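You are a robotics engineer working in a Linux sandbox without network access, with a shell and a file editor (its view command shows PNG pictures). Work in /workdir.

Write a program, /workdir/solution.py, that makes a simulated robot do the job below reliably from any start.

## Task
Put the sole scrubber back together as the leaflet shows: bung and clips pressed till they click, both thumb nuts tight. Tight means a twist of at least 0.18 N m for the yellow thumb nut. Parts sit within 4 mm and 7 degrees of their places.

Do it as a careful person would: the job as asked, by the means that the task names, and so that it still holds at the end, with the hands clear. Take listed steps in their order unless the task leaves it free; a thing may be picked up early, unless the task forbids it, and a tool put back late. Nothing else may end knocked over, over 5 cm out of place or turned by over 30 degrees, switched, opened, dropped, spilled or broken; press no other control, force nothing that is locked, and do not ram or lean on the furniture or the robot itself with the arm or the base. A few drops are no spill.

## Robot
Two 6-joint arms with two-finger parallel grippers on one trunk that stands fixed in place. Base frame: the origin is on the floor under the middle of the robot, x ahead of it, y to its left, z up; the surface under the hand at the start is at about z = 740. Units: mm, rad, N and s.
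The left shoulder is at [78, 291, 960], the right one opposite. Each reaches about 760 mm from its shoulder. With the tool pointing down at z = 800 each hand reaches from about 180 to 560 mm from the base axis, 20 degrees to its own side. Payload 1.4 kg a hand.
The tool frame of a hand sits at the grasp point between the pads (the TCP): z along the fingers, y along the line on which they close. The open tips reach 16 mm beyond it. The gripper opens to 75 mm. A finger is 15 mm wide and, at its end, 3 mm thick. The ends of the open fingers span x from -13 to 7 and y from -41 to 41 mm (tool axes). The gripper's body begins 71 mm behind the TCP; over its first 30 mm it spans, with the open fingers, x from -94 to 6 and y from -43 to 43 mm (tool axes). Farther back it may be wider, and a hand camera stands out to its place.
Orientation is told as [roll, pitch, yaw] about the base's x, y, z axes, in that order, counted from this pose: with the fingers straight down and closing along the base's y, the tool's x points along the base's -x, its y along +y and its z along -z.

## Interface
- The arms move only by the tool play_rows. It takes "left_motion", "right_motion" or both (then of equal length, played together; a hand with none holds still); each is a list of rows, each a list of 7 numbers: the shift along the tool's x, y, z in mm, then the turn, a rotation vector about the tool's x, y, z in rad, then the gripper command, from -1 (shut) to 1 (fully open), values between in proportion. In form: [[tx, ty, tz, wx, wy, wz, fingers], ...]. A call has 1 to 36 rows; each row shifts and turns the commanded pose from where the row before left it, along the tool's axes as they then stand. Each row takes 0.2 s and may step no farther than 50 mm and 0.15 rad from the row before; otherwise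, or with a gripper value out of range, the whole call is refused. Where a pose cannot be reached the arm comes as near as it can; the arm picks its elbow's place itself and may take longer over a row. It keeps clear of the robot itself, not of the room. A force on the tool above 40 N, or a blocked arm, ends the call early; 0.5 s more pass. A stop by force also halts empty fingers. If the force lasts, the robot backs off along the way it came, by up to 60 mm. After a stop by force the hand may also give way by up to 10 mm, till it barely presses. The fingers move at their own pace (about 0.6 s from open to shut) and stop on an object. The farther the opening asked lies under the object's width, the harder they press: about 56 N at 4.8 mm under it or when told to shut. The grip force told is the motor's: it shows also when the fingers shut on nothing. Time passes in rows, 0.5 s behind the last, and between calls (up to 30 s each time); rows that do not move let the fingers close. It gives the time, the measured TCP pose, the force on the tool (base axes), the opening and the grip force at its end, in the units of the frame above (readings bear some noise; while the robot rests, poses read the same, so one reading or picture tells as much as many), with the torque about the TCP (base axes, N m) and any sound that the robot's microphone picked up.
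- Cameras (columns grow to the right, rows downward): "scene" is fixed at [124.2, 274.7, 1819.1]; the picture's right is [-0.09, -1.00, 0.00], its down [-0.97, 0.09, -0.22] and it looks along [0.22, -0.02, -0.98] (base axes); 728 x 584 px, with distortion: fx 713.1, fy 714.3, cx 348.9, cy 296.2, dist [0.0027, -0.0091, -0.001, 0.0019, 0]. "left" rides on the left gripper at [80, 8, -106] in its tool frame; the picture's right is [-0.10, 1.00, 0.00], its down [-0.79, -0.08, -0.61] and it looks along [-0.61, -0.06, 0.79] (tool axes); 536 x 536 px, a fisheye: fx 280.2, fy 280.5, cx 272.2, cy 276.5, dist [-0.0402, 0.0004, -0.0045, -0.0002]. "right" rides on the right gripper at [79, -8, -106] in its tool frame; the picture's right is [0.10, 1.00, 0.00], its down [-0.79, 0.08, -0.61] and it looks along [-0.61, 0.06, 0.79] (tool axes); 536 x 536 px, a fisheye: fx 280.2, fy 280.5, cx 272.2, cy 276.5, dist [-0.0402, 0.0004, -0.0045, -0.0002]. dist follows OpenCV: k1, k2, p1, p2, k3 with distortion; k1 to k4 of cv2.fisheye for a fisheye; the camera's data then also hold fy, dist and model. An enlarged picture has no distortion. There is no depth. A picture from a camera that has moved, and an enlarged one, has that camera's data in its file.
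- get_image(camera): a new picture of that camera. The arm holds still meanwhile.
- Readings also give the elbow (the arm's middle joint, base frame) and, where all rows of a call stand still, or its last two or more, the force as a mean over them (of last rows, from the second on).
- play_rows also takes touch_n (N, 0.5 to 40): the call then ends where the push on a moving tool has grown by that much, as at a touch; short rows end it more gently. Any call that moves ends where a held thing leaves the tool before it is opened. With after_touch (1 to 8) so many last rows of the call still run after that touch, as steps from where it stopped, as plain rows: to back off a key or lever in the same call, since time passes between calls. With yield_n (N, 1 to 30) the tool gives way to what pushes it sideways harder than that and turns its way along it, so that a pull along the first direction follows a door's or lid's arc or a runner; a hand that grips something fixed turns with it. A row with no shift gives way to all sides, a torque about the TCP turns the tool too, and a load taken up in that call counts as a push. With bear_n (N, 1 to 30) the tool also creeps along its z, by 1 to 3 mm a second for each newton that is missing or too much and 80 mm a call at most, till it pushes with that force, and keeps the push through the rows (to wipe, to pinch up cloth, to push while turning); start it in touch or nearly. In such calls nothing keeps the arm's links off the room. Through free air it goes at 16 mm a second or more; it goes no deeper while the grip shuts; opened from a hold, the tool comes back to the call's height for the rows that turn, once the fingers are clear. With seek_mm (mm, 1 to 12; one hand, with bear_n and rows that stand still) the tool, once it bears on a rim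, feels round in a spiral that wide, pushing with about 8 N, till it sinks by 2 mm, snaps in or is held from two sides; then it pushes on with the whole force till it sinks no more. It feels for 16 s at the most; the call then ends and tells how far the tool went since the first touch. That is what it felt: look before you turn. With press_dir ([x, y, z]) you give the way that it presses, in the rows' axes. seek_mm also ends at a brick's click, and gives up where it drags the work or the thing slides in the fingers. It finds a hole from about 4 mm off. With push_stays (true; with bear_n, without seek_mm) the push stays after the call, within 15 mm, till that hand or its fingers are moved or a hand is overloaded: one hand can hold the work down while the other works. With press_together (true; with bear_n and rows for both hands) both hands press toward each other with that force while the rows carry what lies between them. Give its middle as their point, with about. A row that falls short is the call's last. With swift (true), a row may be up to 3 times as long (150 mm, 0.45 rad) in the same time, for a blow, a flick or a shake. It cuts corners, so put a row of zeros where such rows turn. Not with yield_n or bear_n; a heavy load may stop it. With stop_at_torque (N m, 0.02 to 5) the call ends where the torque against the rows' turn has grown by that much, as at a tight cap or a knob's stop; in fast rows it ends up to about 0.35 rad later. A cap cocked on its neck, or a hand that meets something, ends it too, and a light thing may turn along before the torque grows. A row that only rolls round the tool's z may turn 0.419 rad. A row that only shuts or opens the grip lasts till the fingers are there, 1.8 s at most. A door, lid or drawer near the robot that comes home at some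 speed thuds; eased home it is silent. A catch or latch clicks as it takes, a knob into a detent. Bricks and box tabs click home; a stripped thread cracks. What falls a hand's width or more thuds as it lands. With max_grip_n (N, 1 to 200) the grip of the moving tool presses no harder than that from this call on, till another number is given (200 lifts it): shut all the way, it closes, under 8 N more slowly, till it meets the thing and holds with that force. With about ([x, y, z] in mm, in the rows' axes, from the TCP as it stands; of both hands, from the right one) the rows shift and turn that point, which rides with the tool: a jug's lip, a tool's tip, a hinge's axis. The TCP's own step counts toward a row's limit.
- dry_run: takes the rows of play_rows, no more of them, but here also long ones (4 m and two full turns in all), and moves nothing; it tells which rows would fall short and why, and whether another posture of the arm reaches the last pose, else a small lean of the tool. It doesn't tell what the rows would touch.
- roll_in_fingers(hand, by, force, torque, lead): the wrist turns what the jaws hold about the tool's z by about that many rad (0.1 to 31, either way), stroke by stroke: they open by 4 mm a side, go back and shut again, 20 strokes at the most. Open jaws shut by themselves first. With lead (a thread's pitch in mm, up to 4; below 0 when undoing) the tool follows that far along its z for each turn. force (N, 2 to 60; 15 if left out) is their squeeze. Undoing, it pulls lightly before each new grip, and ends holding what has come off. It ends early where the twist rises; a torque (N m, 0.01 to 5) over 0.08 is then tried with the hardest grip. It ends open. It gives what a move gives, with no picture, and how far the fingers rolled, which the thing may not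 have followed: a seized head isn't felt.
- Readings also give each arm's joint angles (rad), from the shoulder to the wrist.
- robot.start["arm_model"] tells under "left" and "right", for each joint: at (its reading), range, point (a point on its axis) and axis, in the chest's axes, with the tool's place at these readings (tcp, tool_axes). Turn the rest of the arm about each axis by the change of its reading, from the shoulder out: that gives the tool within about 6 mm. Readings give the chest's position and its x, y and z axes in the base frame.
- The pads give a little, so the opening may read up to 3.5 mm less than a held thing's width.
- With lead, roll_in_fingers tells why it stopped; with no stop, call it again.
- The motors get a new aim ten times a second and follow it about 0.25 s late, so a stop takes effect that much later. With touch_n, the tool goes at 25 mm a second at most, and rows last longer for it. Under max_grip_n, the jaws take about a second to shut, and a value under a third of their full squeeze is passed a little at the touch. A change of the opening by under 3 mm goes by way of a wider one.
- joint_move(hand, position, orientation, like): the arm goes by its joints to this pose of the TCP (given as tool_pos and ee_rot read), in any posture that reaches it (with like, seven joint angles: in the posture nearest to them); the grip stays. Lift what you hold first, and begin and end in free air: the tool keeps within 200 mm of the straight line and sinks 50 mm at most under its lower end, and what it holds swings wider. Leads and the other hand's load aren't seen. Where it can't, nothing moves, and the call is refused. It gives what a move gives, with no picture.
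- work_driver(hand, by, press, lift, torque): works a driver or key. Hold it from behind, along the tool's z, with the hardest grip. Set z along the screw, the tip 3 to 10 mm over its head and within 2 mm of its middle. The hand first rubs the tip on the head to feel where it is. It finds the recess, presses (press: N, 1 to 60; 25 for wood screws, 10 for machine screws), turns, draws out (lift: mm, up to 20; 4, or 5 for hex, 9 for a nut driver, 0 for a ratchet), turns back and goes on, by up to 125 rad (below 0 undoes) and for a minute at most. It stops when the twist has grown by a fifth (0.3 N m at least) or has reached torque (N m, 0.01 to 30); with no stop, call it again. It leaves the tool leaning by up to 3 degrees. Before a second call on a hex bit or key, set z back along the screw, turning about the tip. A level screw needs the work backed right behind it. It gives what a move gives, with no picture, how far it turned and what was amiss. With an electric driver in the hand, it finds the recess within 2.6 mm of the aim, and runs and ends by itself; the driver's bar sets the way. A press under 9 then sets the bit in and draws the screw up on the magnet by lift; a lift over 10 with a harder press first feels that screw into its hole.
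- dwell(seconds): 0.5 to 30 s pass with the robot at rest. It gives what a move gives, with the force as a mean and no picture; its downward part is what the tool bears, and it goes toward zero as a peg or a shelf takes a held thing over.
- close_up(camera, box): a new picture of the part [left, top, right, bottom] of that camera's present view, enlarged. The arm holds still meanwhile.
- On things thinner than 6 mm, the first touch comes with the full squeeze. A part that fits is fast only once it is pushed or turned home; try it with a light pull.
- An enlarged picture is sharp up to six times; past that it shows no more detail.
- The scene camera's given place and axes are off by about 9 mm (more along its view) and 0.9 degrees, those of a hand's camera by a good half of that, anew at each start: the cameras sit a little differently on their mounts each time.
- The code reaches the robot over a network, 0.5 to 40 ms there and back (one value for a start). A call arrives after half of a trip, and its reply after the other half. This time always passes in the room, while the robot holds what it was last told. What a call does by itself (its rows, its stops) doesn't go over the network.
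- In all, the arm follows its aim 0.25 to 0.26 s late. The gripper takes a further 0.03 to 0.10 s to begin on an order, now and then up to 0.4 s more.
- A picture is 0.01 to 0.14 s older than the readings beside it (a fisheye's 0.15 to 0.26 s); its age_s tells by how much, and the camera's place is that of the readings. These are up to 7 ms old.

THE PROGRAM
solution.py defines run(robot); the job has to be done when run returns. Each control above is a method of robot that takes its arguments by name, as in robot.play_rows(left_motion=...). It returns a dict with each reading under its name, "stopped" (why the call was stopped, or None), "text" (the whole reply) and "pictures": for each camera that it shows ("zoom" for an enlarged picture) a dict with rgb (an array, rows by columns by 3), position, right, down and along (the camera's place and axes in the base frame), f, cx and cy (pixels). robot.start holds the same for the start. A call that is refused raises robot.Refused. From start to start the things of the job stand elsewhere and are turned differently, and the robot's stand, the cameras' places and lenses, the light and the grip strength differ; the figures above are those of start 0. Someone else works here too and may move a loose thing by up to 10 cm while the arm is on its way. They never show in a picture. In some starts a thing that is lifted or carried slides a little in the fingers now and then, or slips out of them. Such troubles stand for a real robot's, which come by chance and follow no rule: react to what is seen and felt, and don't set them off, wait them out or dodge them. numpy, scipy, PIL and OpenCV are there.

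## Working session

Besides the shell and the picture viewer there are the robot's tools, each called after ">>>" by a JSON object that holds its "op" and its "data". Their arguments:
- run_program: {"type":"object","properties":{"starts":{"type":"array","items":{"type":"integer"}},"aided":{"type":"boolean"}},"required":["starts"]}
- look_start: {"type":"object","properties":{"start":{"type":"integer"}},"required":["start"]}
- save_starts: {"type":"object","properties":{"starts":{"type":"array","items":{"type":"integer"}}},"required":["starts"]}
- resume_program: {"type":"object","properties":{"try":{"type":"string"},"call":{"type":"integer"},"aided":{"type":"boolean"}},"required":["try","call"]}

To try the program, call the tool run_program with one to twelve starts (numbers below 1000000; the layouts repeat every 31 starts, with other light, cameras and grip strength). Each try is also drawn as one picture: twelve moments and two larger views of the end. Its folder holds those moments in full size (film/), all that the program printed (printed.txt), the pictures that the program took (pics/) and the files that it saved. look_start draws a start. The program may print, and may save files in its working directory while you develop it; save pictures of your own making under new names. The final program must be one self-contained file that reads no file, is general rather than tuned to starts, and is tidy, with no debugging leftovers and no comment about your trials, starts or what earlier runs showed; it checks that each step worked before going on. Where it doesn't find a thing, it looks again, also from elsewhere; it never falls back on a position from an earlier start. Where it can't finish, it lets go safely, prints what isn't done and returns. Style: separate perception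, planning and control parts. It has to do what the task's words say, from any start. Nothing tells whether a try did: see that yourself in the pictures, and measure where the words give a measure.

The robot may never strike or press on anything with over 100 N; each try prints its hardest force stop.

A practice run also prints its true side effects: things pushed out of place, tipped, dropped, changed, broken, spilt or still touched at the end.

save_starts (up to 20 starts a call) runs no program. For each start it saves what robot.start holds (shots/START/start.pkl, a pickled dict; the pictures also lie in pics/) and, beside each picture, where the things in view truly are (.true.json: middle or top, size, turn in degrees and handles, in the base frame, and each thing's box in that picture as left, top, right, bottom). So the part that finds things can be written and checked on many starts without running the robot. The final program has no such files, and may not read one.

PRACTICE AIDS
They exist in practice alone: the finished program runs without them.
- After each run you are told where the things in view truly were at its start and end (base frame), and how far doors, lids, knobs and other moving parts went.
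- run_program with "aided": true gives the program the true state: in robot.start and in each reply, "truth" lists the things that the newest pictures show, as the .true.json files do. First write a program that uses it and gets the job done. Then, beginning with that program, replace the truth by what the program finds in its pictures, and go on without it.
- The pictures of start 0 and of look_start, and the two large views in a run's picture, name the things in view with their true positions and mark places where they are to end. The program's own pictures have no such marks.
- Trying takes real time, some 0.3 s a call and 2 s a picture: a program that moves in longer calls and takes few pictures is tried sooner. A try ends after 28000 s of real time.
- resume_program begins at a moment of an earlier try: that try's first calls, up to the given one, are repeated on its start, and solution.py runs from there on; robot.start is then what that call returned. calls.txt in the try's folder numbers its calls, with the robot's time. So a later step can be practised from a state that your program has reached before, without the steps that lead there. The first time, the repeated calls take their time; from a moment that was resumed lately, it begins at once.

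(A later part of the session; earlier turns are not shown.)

```bash
cd /workdir; cat src/a_geom.py src/b_arm.py src/c_solids.py
```

```text
import contextlib
import functools
import itertools
import math
from dataclasses import dataclass

import cv2
import numpy as np
from scipy import ndimage
from scipy.linalg import block_diag
from scipy.spatial import ConvexHull
from scipy.spatial.transform import Rotation

# =============================================================================
# Geometry
# =============================================================================

UP = np.array([0.0, 0.0, 1.0])
TOOL_DOWN = np.diag([-1.0, 1.0, -1.0])
HANDS = ("left", "right")


def vec(*values):
    return np.array(values, float)


def unit(v):
    return v / np.linalg.norm(v, axis=-1, keepdims=True)


def wrap(angle, period=2 * math.pi):
    return (angle + period / 2) % period - period / 2


def turn(rotvec):
    return cv2.Rodrigues(np.asarray(rotvec, float))[0]


def turn_z(angle):
    c, s = math.cos(angle), math.sin(angle)
    return np.array([[c, -s, 0.0], [s, c, 0.0], [0.0, 0.0, 1.0]])


def rotvec_of(R):
    return Rotation.from_matrix(R).as_rotvec()


class Pose:
    """A rigid placement: `a @ b` chains two, `pose(points)` maps points."""

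    def __init__(self, R=None, p=None):
        self.R = np.eye(3) if R is None else np.asarray(R, float)
        self.p = np.zeros(3) if p is None else np.asarray(p, float)

    def __matmul__(self, other):
        return Pose(self.R @ other.R, self.R @ other.p + self.p)

    def __call__(self, points):
        return np.asarray(points, float) @ self.R.T + self.p

    def inv(self):
        return Pose(self.R.T, -self.R.T @ self.p)

    def shifted(self, step):
        return Pose(self.R, self.p + step)

    def turned(self, rotvec, about=None):
        """Turned in the outer frame about a point (its own origin by default)."""
        about = self.p if about is None else about
        R = turn(rotvec)
        return Pose(R @ self.R, about + R @ (self.p - about))

    def toward(self, other, share):
        R = self.R @ turn(share * rotvec_of(self.R.T @ other.R))
        return Pose(R, self.p + share * (other.p - self.p))

    def gap(self, other):
        """Distance and angle to another pose."""
        return np.linalg.norm(other.p - self.p), np.linalg.norm(rotvec_of(self.R.T @ other.R))

    @property
    def yaw(self):
        return math.atan2(self.R[1, 0], self.R[0, 0])

    @property
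    def lean(self):
        return math.acos(np.clip(self.R[2, 2], -1, 1))

    @property
    def twist(self):
        return np.concatenate([rotvec_of(self.R), self.p])

    def nudged(self, twist):
        return self @ Pose(turn(twist[:3]), twist[3:])


def upright(x, y, z, yaw=0.0):
    return Pose(turn_z(yaw), (x, y, z))


def tool_pose(position, yaw, tilt=0.0):
    """A tool that points down; a tilt above zero lowers its camera and points the fingers along the yaw."""
    return Pose(turn_z(yaw) @ turn((0, -tilt, 0)) @ TOOL_DOWN, position)


def grid(*ticks):
    return np.stack(np.meshgrid(*ticks, indexing="ij"), -1).reshape(-1, len(ticks)).astype(float)


def both_ways(reach, step):
    return np.arange(-round(reach / step), round(reach / step) + 1) * step


class View:
    """A picture with its lens; `pose` takes camera axes (right, down, along) to the world."""

    def __init__(self, picture):
        self.rgb = np.ascontiguousarray(picture["rgb"], np.uint8)
        self.size = self.rgb.shape[1], self.rgb.shape[0]
        self.focal = vec(picture["f"], picture.get("fy", picture["f"]))
        self.centre = vec(picture["cx"], picture["cy"])
        self.dist = np.asarray(picture.get("dist", np.zeros(5)), float)
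        self.fisheye = picture.get("model") == "fisheye"
        u, _, vt = np.linalg.svd(np.array([picture["right"], picture["down"], picture["along"]], float).T)
        self.pose = Pose(u @ vt, picture["position"])

    def pixels_of(self, local):
        """Pixels of points in camera axes."""
        x, y, z = np.moveaxis(np.asarray(local, float), -1, 0)
        if self.fisheye:
            r = np.hypot(x, y) + 1e-9
            angle = np.minimum(np.arctan2(r, z), 1.5)
            a2 = angle * angle
            k = self.dist
            scale = angle * (1 + a2 * (k[0] + a2 * (k[1] + a2 * (k[2] + a2 * k[3])))) / r
            flat = np.stack([x * scale, y * scale], -1)
        else:
            z = np.maximum(z, 1e-3)
            x, y = np.clip(x / z, -3, 3), np.clip(y / z, -3, 3)
            r2 = np.minimum(x * x + y * y, 1.0)
            k1, k2, p1, p2, k3 = self.dist
            radial = 1 + r2 * (k1 + r2 * (k2 + r2 * k3))
            flat = np.stack([x * radial + 2 * p1 * x * y + p2 * (r2 + 2 * x * x),
                             y * radial + p1 * (r2 + 2 * y * y) + 2 * p2 * x * y], -1)
        return flat * self.focal + self.centre

    def rays_of(self, pixels):
        """Unit rays of pixels, in camera axes."""
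        flat = (np.asarray(pixels, float) - self.centre) / self.focal
        if self.fisheye:
            r = np.linalg.norm(flat, axis=-1, keepdims=True) + 1e-9
            angle, k = r.copy(), self.dist
            for _ in range(8):
                a2 = np.minimum(angle * angle, 2.2)
                angle = r / (1 + a2 * (k[0] + a2 * (k[1] + a2 * (k[2] + a2 * k[3]))))
            return np.concatenate([flat / r * np.sin(angle), np.cos(angle)], -1)
        ray = np.concatenate([flat, np.ones_like(flat[..., :1])], -1)
        if self.dist.any():
            for _ in range(4):
                ray[..., :2] += flat - (self.pixels_of(ray) - self.centre) / self.focal
        return unit(ray)

    def project(self, points):
        return self.pixels_of(self.pose.inv()(points))

    def on_level(self, pixels, z):
        """World points where the rays of pixels meet the level z."""
        rays = self.rays_of(pixels) @ self.pose.R.T
        return self.pose.p + rays * ((z - self.pose.p[2]) / np.minimum(rays[..., 2:], -1e-3))

    def inside(self, pixels, margin=2.0):
        ok = np.all((pixels >= margin) & (pixels <= np.subtract(self.size, 1 + margin)), axis=-1)
        if self.fisheye:
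            ok &= np.linalg.norm((pixels - self.centre) / self.focal, axis=-1) < 0.98
        return ok


class Kinematics:
    """Closed-form kinematics of one arm, built from the robot's own arm model."""

    JOINTS = [0, 1, 3, 4, 5, 6]

    def __init__(self, start, hand):
        model = start["arm_model"][hand]
        chest = Pose(np.array(start["chest axes"], float).T, start["chest position"])
        self.at = np.array(model["at"])[self.JOINTS]
        self.limits = np.array(model["range"])[self.JOINTS]
        self.points = chest(np.array(model["point"])[self.JOINTS])
        self.axes = unit(np.array(model["axis"])[self.JOINTS] @ chest.R.T)
        u, _, vt = np.linalg.svd(chest.R @ np.array(model["tool_axes"]).T)
        self.tool = Pose(u @ vt, chest(model["tcp"]))
        self.foot = self.points[0]
        self.roll_sense = np.sign(self.axes[5] @ self.tool.R[:, 2])
        self.normal = self.axes[1]
        self.radial = np.cross(self.normal, UP)
        self.cross = self.points[4] + self.axes[4] * ((self.points[5] - self.points[4]) @ self.axes[4])
        self.shoulder, elbow, wrist, cross = (self._flat(p - self.foot) for p in (*self.points[1:4], self.cross))
        self.upper, self.fore, self.palm = elbow - self.shoulder, wrist - elbow, cross - wrist

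    def _flat(self, v):
        return v @ UP + 1j * (v @ self.radial)

    def tool_at(self, q):
        R, p = np.eye(3), np.zeros(3)
        for point, axis, angle in zip(self.points, self.axes, q - self.at):
            step = turn(axis * angle)
            R, p = R @ step, p + R @ (point - step @ point)
        return Pose(R, p) @ self.tool

    def solve(self, R, p):
        """Joint angles for stacks of tool poses, and how many mm of reach are left at each."""
        change = R @ self.tool.R.T
        cross = p + change @ (self.cross - self.tool.p) - self.foot
        swing = wrap(np.arctan2(cross[:, 1], cross[:, 0]) - math.atan2(self.radial[1], self.radial[0]))
        change = Rotation.from_rotvec(-swing[:, None] * UP).as_matrix() @ change
        yaw_axis, roll_axis = self.axes[4], self.axes[5]
        roll_now = change @ roll_axis
        side = np.cross(yaw_axis, roll_axis) @ self.normal
        lean = math.atan2(roll_axis @ self.normal, abs(side))
        yaw = (np.arcsin(np.clip(roll_now @ self.normal, -1, 1)) - lean) * np.sign(side)
        yawed = Rotation.from_rotvec(yaw[:, None] * yaw_axis).as_matrix()
        pitch = np.angle(self._flat(roll_now) / self._flat(yawed @ roll_axis))
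        pitched = Rotation.from_rotvec(pitch[:, None] * self.normal).as_matrix()
        roll = Rotation.from_matrix(np.swapaxes(pitched @ yawed, 1, 2) @ change).as_rotvec() @ roll_axis
        wrist = cross[:, 2] + 1j * np.hypot(cross[:, 0], cross[:, 1]) - self.palm * np.exp(1j * pitch) - self.shoulder
        a, b, span = abs(self.upper), abs(self.fore), np.abs(wrist)
        bend = np.arccos(np.clip((span ** 2 - a * a - b * b) / (2 * a * b), -1, 1))
        lift = wrap(np.angle(wrist) - np.angle(a + b * np.exp(1j * bend)) - np.angle(self.upper))
        elbow = bend - np.angle(self.fore / self.upper)
        q = self.at + np.stack([swing * self.axes[0, 2], lift, elbow, pitch - lift - elbow, yaw, roll], -1)
        return wrap(q), a + b - span

    def room(self, q):
        """How far the nearest joint is from its stop, counting a degree as 3 mm."""
        return np.degrees(np.minimum(q - self.limits[:, 0], self.limits[:, 1] - q).min(axis=-1)) * 3

    def joints_of(self, pose):
        return self.solve(pose.R[None], pose.p[None])[0][0]


class Solid:
    """A convex body whose outline is ragged by `fuzz` mm.

    `top` and `side` tell how strongly its faces show the colour looked for (nan: unknown).
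    """

    def __init__(self, corners, top=math.nan, side=math.nan, fuzz=0.0):
        self.corners = np.asarray(corners, float)
        self.top, self.side, self.fuzz = top, side, fuzz
        hull = ConvexHull(self.corners)
        self.planes = hull.equations[np.unique(hull.equations.round(4), axis=0, return_index=True)[1]]
        self.middle = (self.corners.min(0) + self.corners.max(0)) / 2
        self.radius = np.linalg.norm(self.corners - self.middle, axis=1).max()
        face, slot = np.nonzero(hull.neighbors > np.arange(len(hull.neighbors))[:, None])
        sides = np.stack([hull.equations[face, :3], hull.equations[hull.neighbors[face, slot], :3]], 1)
        ends = np.stack([hull.simplices[face, (slot + 1) % 3], hull.simplices[face, (slot + 2) % 3]], 1)
        bent = np.sum(sides[:, 0] * sides[:, 1], axis=1) < 0.9999
        self.ends, self.sides = self.corners[ends[bent]], sides[bent]
        self.triangles = self.corners[hull.simplices]

    def placed(self, pose):
        return Solid(pose(self.corners), self.top, self.side, self.fuzz)

    def skin(self, spacing):
        """Points all over the surface, corners first."""
        count = math.ceil(4 * self.radius / spacing)
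        shares = grid(range(count + 1), range(count + 1)) / count
        shares = np.column_stack([shares, 1 - shares.sum(axis=1)])
        points = np.vstack([self.corners, (shares[shares[:, 2] > -1e-9] @ self.triangles).reshape(-1, 3)])
        return points[np.unique(np.round(points / spacing), axis=0, return_index=True)[1]]

    def depth(self, points):
        """Roughly the distance of points from the body, below zero inside it."""
        return (points @ self.planes[:, :3].T + self.planes[:, 3]).max(axis=-1)

    def hit(self, eye, rays, swell=0.0):
        """How far each ray goes before it enters the body (inf if never), and whether through the top."""
        reach, on_top = np.full(len(rays), np.inf), np.zeros(len(rays), bool)
        to_middle = self.middle - eye
        near = np.nonzero(to_middle @ to_middle - (rays @ to_middle) ** 2 < (self.radius + 2 * swell) ** 2)[0]
        slope = rays[near] @ self.planes[:, :3].T + 1e-12
        at = -(self.planes[:, :3] @ eye + self.planes[:, 3] - swell) / slope
        entries = np.where(slope < 0, at, -np.inf)
        first = entries.max(axis=1)
        struck = (first > 0) & (first <= np.where(slope > 0, at, np.inf).min(axis=1))
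        reach[near[struck]] = first[struck]
        on_top[near] = self.planes[entries.argmax(axis=1), 2] > 0.6
        return reach, on_top

    def outline(self, eye, spacing):
        """Points, directions and lengths of the pieces of crease and silhouette that face the eye."""
        facing = np.einsum("ekj,ej->ek", self.sides, eye - self.ends[:, 0]) > 0
        crease = np.sum(self.sides[:, 0] * self.sides[:, 1], axis=1) < 0.85
        ends = self.ends[(facing[:, 0] != facing[:, 1]) | (crease & facing[:, 0])]
        span = ends[:, 1] - ends[:, 0]
        length = np.linalg.norm(span, axis=1)
        counts = np.maximum(np.round(length / spacing).astype(int), 1)
        edge = np.repeat(np.arange(len(ends)), counts)
        share = (np.arange(len(edge)) - np.repeat(np.cumsum(counts) - counts, counts) + 0.5) / counts[edge]
        return ends[edge, 0] + share[:, None] * span[edge], unit(span[edge]), (length / counts)[edge]


def block(x, y, z, *shades):
    return Solid([(a, b, c) for a in x for b in y for c in z], *shades)


def rounded(x, y, z, radius, *shades):
    insets = radius * np.vstack([1 - np.eye(3), 0.29 + 0.71 * np.eye(3)])
    return Solid(np.vstack([block(*np.add((x, y, z), np.outer(inset, (1, -1)))).corners for inset in insets]), *shades)


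def ring_points(radius, z, centre=(0.0, 0.0), count=24):
    angles = np.arange(count) * 2 * math.pi / count
    radius = radius * 2 / (1 + math.cos(math.pi / count))
    return np.stack([centre[0] + radius * np.cos(angles), centre[1] + radius * np.sin(angles), np.full(count, z)], 1)


def drum(radius, z, *shades, centre=(0.0, 0.0), top_radius=None):
    return Solid(np.vstack([ring_points(radius, z[0], centre), ring_points(top_radius or radius, z[1], centre)]), *shades)


def shaft(radius, x, *shades):
    return Solid(np.vstack([ring_points(radius, x[0]), ring_points(radius, x[1])])[:, ::-1], *shades)


def cast(solids, eye, rays, swell=0.0):
    """Distance to the first solid along each ray, and that face's shade (0 where there is none)."""
    reach, shade = np.full(len(rays), np.inf), np.zeros(len(rays))
    for solid in solids:
        at, on_top = solid.hit(eye, rays, swell)
        nearer = at < reach
        reach[nearer] = at[nearer]
        shade[nearer] = np.where(on_top[nearer], solid.top, solid.side)
    return reach, shade
```

```bash
cd /workdir; cat src/e_track.py
```

```text
# =============================================================================
# Perception: fitting shapes to pictures
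# =============================================================================


def white_of(rgb):
    """The colour that plain light grey has in a picture."""
    pixels = rgb[::4, ::4].reshape(-1, 3).astype(np.float32)
    high = pixels.max(axis=1)
    grey = (high - pixels.min(axis=1) < 0.22 * high) & (high > np.percentile(high, 55)) & (high < 250)
    return np.median(pixels[grey], axis=0) if grey.sum() > 50 else np.full(3, 150, np.float32)


def sample(image, pixels):
    flat = np.asarray(pixels, np.float32).reshape(-1, 2)
    values = ndimage.map_coordinates(image, flat[:, ::-1].T, order=1, mode="nearest")
    return values.reshape(np.shape(pixels)[:-1])


class Shot:
    """A placed view with the screens, as (solids, pose) pairs, that may hide things in it."""

    CELL = 4

    def __init__(self, view, white, screens=()):
        self.view, self.white, self.screens = view, white, list(screens)
        self.images, self.depth = {}, None

    @property
    def eye(self):
        return self.view.pose.p

    def behind(self, screens):
        """The same picture with further screens."""
        other = Shot(self.view, self.white, self.screens + list(screens))
        other.images = self.images
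        return other

    def image(self, colour, blur=0.0, evened=False):
        """How strongly each pixel shows a colour, 1 being its usual strength; `evened` makes shadows count less."""
        if "tones" not in self.images:
            hue, saturation, value = cv2.split(cv2.cvtColor(self.view.rgb / self.white, cv2.COLOR_RGB2HSV))
            self.images["tones"] = hue, saturation * value, (self.view.rgb / self.white).mean(axis=2)
        if (colour, blur, evened) not in self.images:
            hue, chroma, brightness = self.images["tones"]
            if blur:
                image = cv2.GaussianBlur(np.clip(self.image(colour), 0, 1), (0, 0), blur)
            elif evened:
                image = 1.7 * self.image(colour) / (self.image(colour) + 0.7)
            elif colour.hue is None:
                image = np.clip(1 - (brightness + colour.width * chroma) / colour.strength, 0, 1)
            else:
                apart = np.abs(hue - colour.hue)
                image = np.clip(3 - 2 * np.minimum(apart, 360 - apart) / colour.width, 0, 1) * chroma / colour.strength
            self.images[colour, blur, evened] = image.astype(np.float32)
        return self.images[colour, blur, evened]

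    def channels(self):
        """Red, green and blue, evened so that steps in the shadow count as well."""
        if "channels" not in self.images:
            self.images["channels"] = cv2.split(np.log(self.view.rgb / self.white + np.float32(0.35)))
        return self.images["channels"]

    def scale(self, point):
        """Pixels per millimetre at a point."""
        pixels = self.view.project(point + np.vstack([np.zeros(3), self.view.pose.R.T[:2]]))
        return np.linalg.norm(pixels[1:] - pixels[0], axis=1).mean()

    def reach(self, rays, swell):
        reach = np.full(len(rays), np.inf)
        for solids, pose in self.screens:
            reach = np.minimum(reach, cast(solids, pose.inv()(self.eye), rays @ pose.R, swell)[0])
        return reach

    def hides(self, points, swell=1.5):
        return self.reach(unit(points - self.eye), swell) < np.linalg.norm(points - self.eye, axis=1) - swell

    def look_up(self, image, points):
        """An image's values at many points, and which of them are in sight."""
        if self.depth is None:
            columns, rows = (np.arange(0, size, self.CELL) + self.CELL / 2 for size in self.view.size)
            rays = self.view.rays_of(grid(columns, rows)) @ self.view.pose.R.T
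            self.depth = self.reach(rays, 1.0).reshape(len(columns), len(rows))
        local = self.view.pose.inv()(points)
        pixels = self.view.pixels_of(local)
        seen = self.view.inside(pixels) & (local[..., 2] > 0)
        column, row = np.moveaxis(np.round(pixels * seen[..., None]).astype(int), -1, 0)
        seen &= np.linalg.norm(local, axis=-1) < self.depth[column // self.CELL, row // self.CELL] + 8
        return image[row, column], seen

    def flattened(self, image, plane, half, step):
        """An image laid onto the x-y plane of a pose, with where it is in sight and the points that it stands for."""
        ticks = both_ways(half, step)
        points = plane(grid(ticks, ticks, [0])).reshape(len(ticks), len(ticks), 3)
        values, seen = self.look_up(image, points)
        return values * seen, seen, points


class Matches:
    """Points of a shape, each tied along a direction in the picture to the pixel where it was found."""

    def __init__(self, view, points, found, normals, weights, expected, ragged=False):
        self.view, self.points, self.found, self.normals = view, points, found, normals
        self.weights, self.expected, self.ragged = weights, expected, ragged

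    def misfit(self, pose, swell=0.0):
        """How far each point is off, if ragged outlines seem wider than the shape's by `swell`."""
        return np.sum((self.view.project(pose(self.points)) - self.found) * self.normals, axis=1) - swell * self.ragged


class Shape:
    """Solids that show one colour, whose edges may be clearer in another.

    If they are `glossy`, either of two faces can be the brighter one, and a face may mirror another colour.
    """

    def __init__(self, colour, solids, glossy=False, edge_colour=None):
        self.colour, self.solids, self.glossy, self.edge_colour = colour, solids, glossy, edge_colour or colour
        corners = np.vstack([solid.corners for solid in solids])
        self.low, self.high = corners.min(axis=0), corners.max(axis=0)
        self.middle, self.size = (self.low + self.high) / 2, (self.high - self.low).max()

    def stain(self, shot):
        """An image in which the shape makes a bright patch."""
        return shot.image(self.colour, 1)

    def probes(self, eye, count):
        """Points on and round the shape, as seen from an eye, with the shade expected at each."""
        rim = 0.2 * np.median(self.high - self.low)
        aims = np.random.default_rng(0).uniform(self.low - rim, self.high + rim, (count, 3))
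        rays = unit(aims - eye)
        reach, shade = cast(self.solids, eye, rays)
        nearest = min(np.linalg.norm(self.middle - eye) - 0.3 * self.size, reach.min())
        points = eye + rays * np.where(np.isfinite(reach), reach, nearest)[:, None]
        return points[np.isfinite(shade)], shade[np.isfinite(shade)]

    def nearby(self, shot, poses, reach):
        """The likeliest of some poses, when each may shift across the view by up to `reach` mm."""
        across = shot.view.pose.R.T
        pose, _ = search([shot], self, poses, level_shifts(reach, self.size / 30) @ across, 500)
        return search([shot], self, [pose], level_shifts(self.size / 30, self.size / 120) @ across, 1500)[0]

    def match(self, shot, pose, radius):
        """Ties each piece of visible edge to the nearest fitting step in the picture."""
        view = shot.view
        eye, scale = pose.inv()(shot.eye), shot.scale(pose(self.middle))
        outlines = [solid.outline(eye, np.clip(5 / scale, 0.8, 5)) for solid in self.solids]
        points, along, length = (np.concatenate(column) for column in zip(*outlines))
        grain = np.repeat([max(solid.fuzz * scale, 1) for solid in self.solids], [len(piece[0]) for piece in outlines])
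        across = unit(np.cross(unit(points - eye), along) + 1e-9)
        reach, shade = cast(self.solids, eye, unit(np.vstack([points + 0.25 * across, points - 0.25 * across]) - eye))
        step = np.nan_to_num(np.subtract(*shade.reshape(2, -1)))
        either_way = self.glossy & (shade.reshape(2, -1).min(axis=0) > 0.5)
        pixels = view.project(pose(points))
        keep = reach.reshape(2, -1).max(axis=0) > np.linalg.norm(points - eye, axis=1) - 1.5
        keep &= (np.abs(step) > 0.25) & view.inside(pixels, 3)
        keep[keep] = ~shot.hides(pose(points[keep]))
        points, along, across, length, step, pixels, grain, either_way = (
            values[keep] for values in (points, along, across, length, step, pixels, grain[:, None], either_way))
        tangents = view.project(pose(points + along)) - pixels
        stretch = np.linalg.norm(tangents, axis=1) + 1e-9
        tangents /= stretch[:, None]
        normals = tangents[:, ::-1] * (1, -1)
        normals *= np.sign(np.sum((view.project(pose(points + across)) - pixels) * normals, axis=1) * step)[:, None]
        by_any_colour = self.glossy and radius < 5 and not any(solid.fuzz for solid in self.solids)
        images = shot.channels() if by_any_colour else [shot.image(self.edge_colour, evened=self.glossy)]
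        either_way |= by_any_colour
        offsets, slopes = nearest_steps(images, pixels, tangents * grain, normals * grain, radius, either_way)
        expected = np.abs(step) * np.minimum(length * stretch / 4, 1.0) / np.sqrt(grain[:, 0])
        weights = expected * np.clip(slopes / (0.12 * np.abs(step)) - 0.25, 0, 1)
        found = pixels + offsets[:, None] * normals * grain
        return Matches(view, points, found, normals / grain, weights, expected, grain[:, 0] > 1)


class Dots(Shape):
    """A plate with dark dots on its top face."""

    def __init__(self, colour, solids, dots, radius):
        super().__init__(colour, solids)
        self.dots, self.radius = dots, radius
        self.window = grid(both_ways(2 * radius, 0.5), both_ways(2 * radius, 0.5), [0])
        self.window = self.window[np.linalg.norm(self.window, axis=1) < 1.8 * radius]

    def stain(self, shot):
        specks = cv2.morphologyEx(shot.image(self.colour), cv2.MORPH_TOPHAT, np.ones((6, 6), np.uint8))
        return np.clip(specks / 0.04 - 1, 0, 2) * (shot.image(self.colour, 3) < 0.6)

    def nearby(self, shot, poses, reach):
        found = [self.search(shot, pose, 0.6 * self.size + reach, both_ways(0.04, 0.04), 1.0) for pose in poses]
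        return max(found, key=lambda pair: pair[1])[0]

    def match(self, shot, pose, radius):
        """Ties each visible dot to the middle of the dark spot beside it."""
        view, image = shot.view, shot.image(self.colour)
        dots = self.dots[view.inside(view.project(pose(self.dots)), 8)]
        dots = dots[~shot.hides(pose(dots), self.radius + 1)]
        spots, off_middle = dots.copy(), np.linalg.norm(self.window, axis=1) / self.radius
        for _ in range(3):
            dark = sample(image, view.project(pose(spots[:, None] + self.window)))
            plate = np.median(dark[:, off_middle > 1.3], axis=1)
            contrast = np.percentile(dark, 88, axis=1) - plate
            mass = np.clip((dark - plate[:, None]) / (contrast[:, None] + 1e-3) - 0.3, 0, 0.4) + 1e-6
            spots += mass @ self.window / mass.sum(axis=1, keepdims=True)
        roundness = mass[:, off_middle < 0.8].mean(axis=1) - mass[:, off_middle > 1.3].mean(axis=1)
        weights = np.clip(contrast / 0.06 - 0.5, 0, 1) * np.clip(roundness / 0.1 - 2, 0, 1)
        return Matches(view, np.repeat(dots, 2, axis=0), np.repeat(view.project(pose(spots)), 2, axis=0),
                       np.tile(np.eye(2), (len(dots), 1)), np.repeat(2 * weights, 2), np.full(2 * len(dots), 2.0))

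    def search(self, shot, plane, half, yaws, step):
        """The best match of the dots on the plane of a pose, among turns about its z, and its likeness."""
        level = self.dots[0, 2]
        dark, seen, points = shot.flattened(shot.image(self.colour), plane @ upright(0, 0, level), half, step)
        dark = cv2.GaussianBlur(dark.astype(np.float32), (0, 0), 1.0 / step)
        disc = cv2.getStructuringElement(cv2.MORPH_ELLIPSE, (2 * round(1.7 * self.radius / step) + 1,) * 2)
        spots = np.minimum(cv2.morphologyEx(dark, cv2.MORPH_TOPHAT, disc), 0.2) * cv2.erode(seen.astype(np.uint8), disc)
        reach = round(0.55 * self.size / step)
        rough = np.random.default_rng(0).normal(0, 0.02, spots.shape).astype(np.float32)
        best = plane, -1.0
        for yaw in yaws:
            stamp = np.zeros((2 * reach + 1,) * 2, np.float32)
            for x, y, _ in self.dots @ turn_z(yaw).T / step + reach:
                cv2.circle(stamp, (round(16 * y), round(16 * x)), round(16 * self.radius / step), 1.0, -1, shift=4)
            _, score, _, (column, row) = cv2.minMaxLoc(cv2.matchTemplate(spots + rough, stamp, cv2.TM_CCOEFF_NORMED))
            if score > best[1]:
                best = Pose(plane.R @ turn_z(yaw), points[row + reach, column + reach]) @ upright(0, 0, -level), score
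        return best


def nearest_steps(images, pixels, tangents, normals, radius, either_way):
    """How far along each normal some images rise (or, `either_way`, change) most steeply nearby, and how steeply."""
    offsets = both_ways(radius + 2, 0.5)
    lines = pixels[:, None] + offsets[:, None] * normals[:, None]
    profiles = [sum(sample(image, lines + k * tangents[:, None]) for k in both_ways(1.4, 0.7)) / 5 for image in images]
    slopes = ndimage.gaussian_filter1d(profiles, 1.6, axis=2, order=1, mode="nearest") * 2
    slope = np.where(either_way[:, None], np.linalg.norm(slopes, axis=0), slopes[0])
    peaks = np.zeros_like(slope)
    peaks[:, 1:-1] = slope[:, 1:-1] * ((slope[:, 1:-1] >= slope[:, :-2]) & (slope[:, 1:-1] > slope[:, 2:]))
    best = np.clip(np.argmax(peaks * np.exp(-0.5 * (offsets / (0.8 * radius)) ** 2), axis=1), 1, len(offsets) - 2)
    rows = np.arange(len(best))
    before, peak, after = (slope[rows, best + k] for k in (-1, 0, 1))
    shift = np.clip(0.5 * (before - after) / np.minimum(before - 2 * peak + after, -1e-9), -1, 1)
    return offsets[best] + 0.5 * shift, peaks[rows, best]


@dataclass
class Fit:
    """A pose, the share of the shape's edges that were found there, their amount, and the pose's covariance."""
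    pose: Pose
    share: float
    amount: float
    covariance: np.ndarray


def spread_of(angles, lengths, axes=np.eye(3)):
    """The covariance of a pose that may be off by so much about and along some axes."""
    both = np.kron(np.eye(2), axes)
    return both @ np.diag(np.square([*np.broadcast_to(angles, 3), *np.broadcast_to(lengths, 3)])) @ both.T


def fit_shape(shot, shape, guess, spread, radii, start=None):
    """Refines a shape's pose; `spread` is the guess's covariance in the shape's axes, `radii` are in pixels."""
    trust = block_diag(np.linalg.inv(spread), 2.0)
    change = np.append((guess.inv() @ (start or guess)).twist, 0.0)
    steps = np.diag([1e-4] * 3 + [1e-2] * 4)

    def misfit(change):
        return matches.misfit(guess.nudged(change[:6]), change[6])

    for radius in radii:
        matches = shape.match(shot, guess.nudged(change[:6]), radius)
        if matches.weights.sum() < 3:
            return Fit(guess.nudged(change[:6]), 0.0, 0.0, spread)
        error = misfit(change)
        slopes = np.stack([(misfit(change + step) - error) / step.max() for step in steps], 1)
        move = np.zeros(7)
        for scale in np.geomspace(radius / 2, max(radius / 8, 0.45), 5):
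            firm = matches.weights / (1 + ((error + slopes @ move) / scale) ** 2) ** 2 / (3 * scale) ** 2
            sure = (slopes.T * firm) @ slopes + trust
            move = -np.linalg.solve(sure, (slopes.T * firm) @ error + trust @ change)
        change = change + move
    amount = matches.weights[np.abs(misfit(change)) < max(1.2, radii[-1] / 2.5)].sum()
    DEV["swell"] = change[6]  #DEV
    return Fit(guess.nudged(change[:6]), amount / matches.expected.sum(), amount, np.linalg.inv(sure)[:6, :6])


def likeness(shot, shape, points, shade):
    """Correlation of the picture with the expected shades for stacks of probes, less where they are hidden."""
    blur = np.clip(round(0.02 * shape.size * shot.scale(points.reshape(-1, 3).mean(axis=0))), 1, 3)
    values, seen = shot.look_up(shot.image(shape.colour, blur), points)
    share = seen / (seen.sum(axis=-1, keepdims=True) + 1e-6)
    values = values - np.sum(share * values, axis=-1, keepdims=True)
    shade = shade - np.sum(share * shade, axis=-1, keepdims=True)
    scatter = (np.sum(share * values ** 2, axis=-1) + 0.006) * (np.sum(share * shade ** 2, axis=-1) + 0.003)
    return np.sum(share * values * shade, axis=-1) / np.sqrt(scatter) * np.minimum(seen.mean(axis=-1) / 0.6, 1) ** 0.5


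def search(shots, shape, poses, shifts, count=300):
    """The most likely among some poses, each moved by some shifts, and its likeness."""
    best = poses[0], -1.0
    for pose in poses:
        scores = np.zeros(len(shifts))
        for shot in shots:
            points, shade = shape.probes(pose.inv()(shot.eye), count)
            scores += likeness(shot, shape, pose(points) + shifts[:, None], shade) / len(shots)
        if scores.max() > best[1]:
            best = pose.shifted(shifts[scores.argmax()]), scores.max()
    return best


def level_shifts(reach, step):
    return grid(both_ways(reach, step), both_ways(reach, step), [0])


def search_round_eye(shot, shape, guess, reach):
    """The most likely among turns of a guess round the camera, by up to `reach` rad, and its likeness."""
    points, shade = shape.probes(guess.inv()(shot.eye), 900)
    spokes, best = guess(points) - shot.eye, np.zeros(3)
    for ticks in (both_ways(reach, reach / 4), both_ways(reach / 6, reach / 12)):
        turns = best + grid(ticks, ticks, ticks)
        turned = spokes @ np.swapaxes(Rotation.from_rotvec(turns).as_matrix(), 1, 2)
        scores = likeness(shot, shape, shot.eye + turned, shade)
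        best = turns[scores.argmax()]
    return guess.turned(best, shot.eye), scores.max()
```

```bash
cd /workdir; cat src/f_models.py src/g_calib.py
```

```text
# =============================================================================
# What the things look like
#
# The work frame lies in the middle of the scrubber's top face, with x toward the soap ring and y toward the studs.
# A part's frame lies in the middle of its underside, the roller's in the middle of its axle.
# =============================================================================


@dataclass(frozen=True)
class Colour:
    """A hue in degrees with its width and usual chroma.

    Without a hue it is darkness below the brightness `strength`, with chroma counting `width` times as brightness.
    """
    hue: float
    width: float
    strength: float


RED, ORANGE, YELLOW = Colour(3, 10, 0.75), Colour(21, 7, 0.85), Colour(45, 7, 0.85)
GREEN, TEAL, BLUE = Colour(155, 12, 0.3), Colour(186, 18, 0.38), Colour(223, 14, 0.25)
WOOD, PRINT = Colour(33, 7, 0.5), Colour(176, 18, 0.17)
DARK, BLACK, DULL = Colour(None, 0, 0.75), Colour(None, 1.5, 0.75), Colour(None, 0, 1.6)
ANY = math.nan

TABLE = -72.0
TABLE_HEIGHT = 740.0
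BOARD_TOP = TABLE + 9
WELL_Y = -39.0
STUDS = ((-85.0, 50.25), (85.0, 50.25))
STUD_TOP = 72.0
RING = (113.05, -51.55)
BUTTON = (-113.05, -54.65)
WIDE_OPEN = 75.0

# A finger from tip to root: tool z, x of its back edge, and its inner and outer face's distance from the pad.
FINGER = ((16, -6, 0, 2.5), (0, -20, 0.6, 4.8), (-13, -32, 1, 7.7), (-32, -55, 4, 15), (-45, -80, 5.4, 20.7))
ROLL_AXIS = vec(-44, 0, 0)
PAD = vec(0, 0, 9)


@functools.lru_cache(maxsize=None)
def finger_solids(opening):
    return [Solid([(x, side * (opening / 2 + y), z) for z, back, *faces in pair for x in (7, back) for y in faces], 1, 1)
            for side in (-1, 1) for pair in zip(FINGER, FINGER[1:])]


@functools.lru_cache(maxsize=None)
def palm_solids(opening):
    carriers = [block((-98, 9), (side * (opening / 2 - 1), side * (opening / 2 + 29)), (-58, -45)) for side in (-1, 1)]
    return carriers + [block((-97, 9), (-47, 47), (-86, -56)), drum(29, (-200, -86), centre=ROLL_AXIS[:2])]


def gripper_solids(opening):
    return finger_solids(round(opening)) + palm_solids(round(opening))


CAMERA_SOLIDS = [block((72, 103), (-23, 23), (-136, -104)), block((-15, 75), (-12, 12), (-135, -95))]
ROLL_MOTOR = block((-141, -70), (-30, 30), (-205, -135))
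TRUNK = [block((-75, 158), (-425, 425), (860, 898))] + [drum(50, (898, 1010), centre=(60, y)) for y in (-300, 300)]


def housing(*shades):
    return [block((-137.6, -56), (-87.8, 87.8), (-60, -0.55), *shades),
            block((56, 137.6), (-87.8, 87.8), (-60, -0.55), *shades),
            block((-56, 56), (-87.8, -77.75), (-60, -0.55), *shades),
            block((-56, 56), (0.4, 87.8), (-60, -0.55), *shades)]


SCRUBBER = Shape(TEAL, [
    *housing(1, 0.55),
    block((-138.6, 138.6), (-88.8, 88.8), (TABLE, -60), 0, 0),
    block((-56, 56), (-77.75, 0.4), (-60, -26)),
    *(block((-39.7, 39.7), (y - 2.05, y + 2.05), (0, 1.7), 0, 0) for y in 17.05 + 16 * np.arange(4)),
    drum(8.7, (0, 4.1), 0, 0, centre=BUTTON),
    drum(21.2, (0, 20.2), 0, 0, centre=RING),
    drum(17.2, (19.2, 20.5), centre=RING),
    *(drum(13.1, (0, 4), 0, ANY, centre=stud) for stud in STUDS),
    *(drum(6, (0, 76), centre=stud) for stud in STUDS),
    *(block((side * 58, side * 82), (-51, -25), (0, 22)) for side in (-1, 1))])

SCRUBBER_BODY = [
    *housing(),
    block((-139, 139), (-89, 89), (TABLE, -52)),
    block((-160, 160), (-13, 13), (TABLE, TABLE + 7)),
    block((-40, 40), (15, 67), (0, 2)),
    drum(12, (0, 7), centre=BUTTON),
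    drum(21.2, (0, 20.2), centre=RING),
    *(drum(13.1, (0, 4), centre=stud) for stud in STUDS),
    *(drum(4.75, (0, STUD_TOP), centre=stud) for stud in STUDS),
    *(block((side * x[0], side * x[1]), (WELL_Y - y, WELL_Y + y), z) for side in (-1, 1)
      for x, y, z in (((50, 56), 39, (-52, -35)), ((60, 72), 10, (0, 18)), ((76, 79), 11.5, (0, 15))))]

# The leaflet's frame lies under the middle of its lower edge. Each drawing: middle and half size on the sheet.
SHEET = Pose(turn((math.radians(69), 0, 0)), (0, 3, 8))
DRAWINGS = ((-152, 221, 40, 26), (-51, 216, 49, 27), (50, 216, 46, 27), (151, 214, 36, 24), (-151, 127, 36, 24),
            (-50, 124, 32, 21), (50, 124, 32, 21), (151, 126, 36, 23), (-100, 47, 43, 28), (102, 45, 53, 33))
LEAFLET = Shape(PRINT, [block((x - w, x + w), (y - h, y + h), (-1, 0), 1, 1) for x, y, w, h in DRAWINGS])
LEAFLET_BODY = Solid([(x, y, z) for x in (-214, 214) for y, z in ((-2, 0), (106, 290), (147, 290), (147, 0))])
WALL = block((-1500, 1500), (150, 400), (0, 1200))
TABLE_TOP = block((-1500, 1500), (-1500, 1500), (TABLE - 40, TABLE))

ON_SIDE = turn((0, math.pi / 2, 0))
ON_BACK = turn((math.pi / 2, 0, 0))
ON_HEAD = turn((math.pi, 0, 0))
ROUND = [turn_z(angle) for angle in np.arange(24) * math.pi / 12]
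TWO_WAYS = [np.eye(3), turn_z(math.pi)]


@dataclass(eq=False)
class Hold:
    """A way to grip a part: the tool's yaw on it, the height of the fingertips on it, and its width there."""
    yaw: float
    tips: float
    width: float
    cost: float = 0.0


@dataclass(eq=False)
class Kind:
    """A sort of thing: its looks and body, the turns that leave it alike, the ways it can rest, and its seats.

    `entry` is how far above a seat it first meets the scrubber, and `push` the force that takes it home.
    """
    name: str
    shape: Shape
    body: list
    alike: list
    rests: list
    holds: tuple = ()
    seats: tuple = ()
    entry: float = 0.0
    push: float = 0.0
    clicks: bool = False

    def __post_init__(self):
        self.corners = np.vstack([solid.corners for solid in self.body])
        self.skin = np.vstack([solid.skin(6) for solid in self.body])
        self.middle = (self.corners.min(axis=0) + self.corners.max(axis=0)) / 2

    def resting(self, R, x, y, level):
        """Its pose when turned by R, with its middle over x, y and its lowest point on a level."""
        middle = R @ self.middle
        return Pose(R, (x - middle[0], y - middle[1], level - (self.corners @ R[2]).min()))


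def bung():
    solids = [drum(11, (8, 22), 1, 0.6), drum(7, (0, 8))]
    return Kind("drain bung", Shape(RED, solids, True), solids, ROUND, [np.eye(3), ON_SIDE, ON_HEAD],
                holds=(Hold(0, 11, 22),), seats=(upright(0, WELL_Y, -59),), entry=8, push=28, clicks=True)


def sieve():
    solids = [block((-55, 55), (-38, 38), (0, 2)), block((-3, 3), (-15, 15), (2, 16))]
    dots = grid([-5, -4, -3, -2, -1, 1, 2, 3, 4, 5], range(-3, 4), [0]) * 9.17 + (0, 0, 2)
    return Kind("sieve", Dots(DULL, solids, dots, 2.3), solids, TWO_WAYS, [np.eye(3)],
                holds=(Hold(math.pi / 2, 5, 6),), seats=(upright(0, WELL_Y, -35),), entry=35, push=6)


def roller():
    bristles = Solid(np.vstack([shaft(23.6, (-46, 46)).corners, shaft(21, (-50, 50)).corners]), 1, 1, fuzz=1.0)
    solids = [bristles, shaft(14, (-51, 51), 1, 1), shaft(4, (-74, -51), 0, 0), shaft(4, (51, 74), 0, 0)]
    alike = [flip @ turn((angle, 0, 0)) for flip in TWO_WAYS for angle in np.arange(24) * math.pi / 12]
    return Kind("roller brush", Shape(BLUE, solids, True), [shaft(23, (-50.5, 50.5)), shaft(4, (-74.5, 74.5))], alike, [np.eye(3)],
                holds=(Hold(0, -8, 47),), seats=(upright(0, WELL_Y, 8),), entry=14, push=6)


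def clip():
    bridge = (-8.6, 8.6), (-14, 14), (18.4, 27.1)
    legs = [block((-8.5, 8.5), (side * 10.15, side * 13.9), (0, 19.6), 0.8, 0.8) for side in (-1, 1)]
    return Kind("axle clip", Shape(ORANGE, [rounded(*bridge, 1.25, 1, 0.8), *legs], True), [block(*bridge), *legs], TWO_WAYS,
                [np.eye(3), ON_SIDE, ON_BACK, ON_HEAD],
                holds=(Hold(0, 11, 28), Hold(math.pi / 2, 17.5, 17, 0.3)),
                seats=(upright(-66, WELL_Y, 0), upright(66, WELL_Y, 0)), entry=18, push=28, clicks=True)


def brush():
    bristles = Solid(np.vstack([drum(27.8, (7, 48)).corners, drum(25, (3, 52)).corners]), 1, 1, fuzz=1.0)
    solids = [drum(16, (50, 55), 0, 0.5), drum(5.25, (54.5, 55.05), 0.6, 0.6), bristles]
    return Kind("side brush", Shape(BLACK, solids, edge_colour=DULL), [drum(28, (3, 52)), drum(16, (0, 55))], ROUND,
                [np.eye(3), ON_SIDE],
                holds=(Hold(0, 28, 55), Hold(0, 14, 55, 0.1)), seats=tuple(upright(*stud, 4) for stud in STUDS), entry=68, push=6)


def nut():
    solids = [drum(15, (5, 16), 1, 0.6), drum(4.3, (15.5, 16.05), 0.25, 0.25), drum(9, (0, 5), 0.6, 0.6)]
    return Kind("thumb nut", Shape(YELLOW, solids, True), solids, ROUND, [np.eye(3), ON_SIDE, ON_HEAD],
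                holds=(Hold(0, 4.5, 30),), seats=tuple(upright(*stud, 59) for stud in STUDS), entry=13, push=6)


def bottle():
    solids = [drum(17, (0, 2.2), 0.7, 0.7), drum(17, (2.2, 56.6), 0, 0), drum(17, (56.6, 58.2), 1, 1),
              drum(17, (58.2, 69.2), 1, 1, top_radius=11.4), drum(11.3, (69.2, 85), 0, 0)]
    return Kind("soap bottle", Shape(GREEN, solids, True), [drum(17, (0, 62)), drum(11.3, (62, 85))], ROUND,
                [np.eye(3), ON_SIDE], holds=(Hold(0, 38, 34), Hold(0, 70, 22.5, 0.3)), seats=(upright(*RING, 0),),
                entry=20, push=6)


STEPS = BUNG, SIEVE, ROLLER, CLIP, BRUSH, NUT, BOTTLE = bung(), sieve(), roller(), clip(), brush(), nut(), bottle()


# =============================================================================
# Perception: where the hands and cameras truly are
# =============================================================================


def read_pose(reply, hand):
    return Pose(Rotation.from_euler("xyz", reply[hand + "_ee_rot"]).as_matrix() @ TOOL_DOWN, reply[hand + "_tool_pos"])


@dataclass
class Capture:
    """A hand camera's picture with the arm's joints and opening at that moment."""
    hand: str
    joints: np.ndarray
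    opening: float
    picture: dict
    white: np.ndarray


def wrist_sag(joints):
    """How far the wrist's joints give under the gripper's weight."""
    sag = np.zeros_like(joints)
    sag[..., 3] = 0.0165 * np.sin(joints[..., 1:4].sum(axis=-1))
    sag[..., 4] = 0.0107 * np.cos(joints[..., 4])
    return sag


class Calibration:
    """A Kalman filter for the scrubber's place (x, y, z, yaw) and for each arm's joint, foot and camera errors."""

    JOINT_ERRORS = {"left": slice(4, 10), "right": slice(18, 24)}
    FOOT_ERRORS = {"left": slice(10, 12), "right": slice(24, 26)}
    CAMERA_ERRORS = {"left": slice(12, 18), "right": slice(26, 32)}
    CAMERA_SPREAD = spread_of(0.009, 7.0)
    STEPS = np.eye(32) * 1e-4

    def __init__(self, start):
        self.arms = {hand: Kinematics(start, hand) for hand in HANDS}
        self.mounts = {hand: read_pose(start, hand).inv() @ View(start["pictures"][hand]).pose for hand in HANDS}
        self.state = np.zeros(32)
        self.state[2] = TABLE_HEIGHT - TABLE
        self.covariance = np.diag(np.square([50, 50, 4, 0.1] + ([0.03] * 6 + [0.014] * 2 + [0] * 6) * 2))
        for hand in HANDS:
            self.covariance[self.CAMERA_ERRORS[hand], self.CAMERA_ERRORS[hand]] = self.CAMERA_SPREAD

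    def stand(self, hand=None, state=None):
        """The robot's base frame in the work frame, as it leans for one of the arms."""
        state = self.state if state is None else state
        lean = Pose().turned((*state[self.FOOT_ERRORS[hand]], 0), self.arms[hand].foot) if hand else Pose()
        return upright(*state[:4]).inv() @ lean

    def tool(self, hand, joints, state=None):
        errors = (self.state if state is None else state)[self.JOINT_ERRORS[hand]] + wrist_sag(joints)
        return self.stand(hand, state) @ self.arms[hand].tool_at(joints + errors)

    def camera(self, hand, joints, state=None):
        error = (self.state if state is None else state)[self.CAMERA_ERRORS[hand]]
        return self.tool(hand, joints, state) @ Pose().nudged(error).inv() @ self.mounts[hand]

    def solve(self, hand, tools):
        """The joint readings that truly give these tool poses, and the slack in mm that is left at each."""
        stand, arm = self.stand(hand).inv(), self.arms[hand]
        joints, reach = arm.solve(stand.R @ np.array([tool.R for tool in tools]), stand([tool.p for tool in tools]))
        joints = joints - self.state[self.JOINT_ERRORS[hand]]
        joints = joints - wrist_sag(joints)
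        return joints, np.minimum(reach, arm.room(joints))

    def shot(self, capture):
        view = View(capture.picture)
        view.pose = self.camera(capture.hand, capture.joints)
        return Shot(view, capture.white, [(gripper_solids(capture.opening), self.tool(capture.hand, capture.joints)),
                                          (TRUNK, self.stand())])

    def moved(self, hand, travel):
        """The joints' errors change a little with the way that they travel."""
        errors = self.JOINT_ERRORS[hand]
        self.covariance[errors, errors] += np.diag(np.minimum(travel / 0.5, 1) * 0.0035 ** 2)

    def set_camera(self, hand, fingers):
        """Takes the camera's error from a fit of the fingers in the tool's frame."""
        errors = self.CAMERA_ERRORS[hand]
        self.state[errors] = fingers.pose.twist
        self.covariance[errors, errors] = fingers.covariance + spread_of(0.002, 0.5)

    def set_scrubber(self, pose):
        """Moves the work frame to a first guess of the scrubber's pose."""
        placed = self.stand().inv() @ pose
        self.state[[0, 1, 3]] = *placed.p[:2], placed.yaw

    def observe(self, capture, scrubber):
        """Learns from a fit of the scrubber in a capture's shot, unless it disagrees with all that is known."""
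        in_camera = self.camera(capture.hand, capture.joints).inv() @ scrubber.pose

        def misfit(state):
            return (self.camera(capture.hand, capture.joints, state) @ in_camera).twist

        noise, state = scrubber.covariance + spread_of(0.0012, 0.2), self.state
        for _ in range(3):
            error = misfit(state)
            slopes = np.stack([(misfit(state + step) - error) / 1e-4 for step in self.STEPS], 1)
            error += slopes @ (self.state - state)
            doubt = np.linalg.inv(slopes @ self.covariance @ slopes.T + noise)
            gain = self.covariance @ slopes.T @ doubt
            state = self.state - gain @ error
        self.last = misfit(self.state), error @ doubt @ error  #DEV
        if error @ doubt @ error > 80:
            return False
        self.state, self.covariance = state, self.covariance - gain @ slopes @ self.covariance
        self.covariance = (self.covariance + self.covariance.T) / 2
        return True

    def doubt(self, capture):
        """By how many rad the scrubber may lie off its expected place in a capture."""
        camera = self.camera(capture.hand, capture.joints)
        slopes = np.stack([(camera @ self.camera(capture.hand, capture.joints, self.state + step).inv()).twist / 1e-4
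                           for step in self.STEPS], 1)
        spread = np.diag(slopes @ self.covariance @ slopes.T)
        return math.sqrt(spread[:3].sum() / 4 + spread[3:].sum() / (camera.p @ camera.p))


def fit_fingers(calibration, captures):
    """Fits the open fingers in the tool's frame, on what stays dark through several captures."""
    view = View(captures[0].picture)
    view.pose = calibration.mounts[captures[0].hand]
    light = np.max([capture.picture["rgb"] / capture.white for capture in captures], axis=0)
    view.rgb = np.clip(light * 200, 0, 255).astype(np.uint8)
    shot = Shot(view, np.full(3, 200, np.float32))
    fingers = Shape(DARK, finger_solids(WIDE_OPEN) + palm_solids(WIDE_OPEN)[:3])
    shifts = grid(both_ways(9, 1.5), both_ways(9, 1.5), both_ways(18, 2)) @ view.pose.R.T
    start, _ = search([shot], fingers, [Pose()], shifts, 1500)
    return fit_shape(shot, fingers, Pose(), Calibration.CAMERA_SPREAD, (8, 6, 4, 3, 3), start)
```

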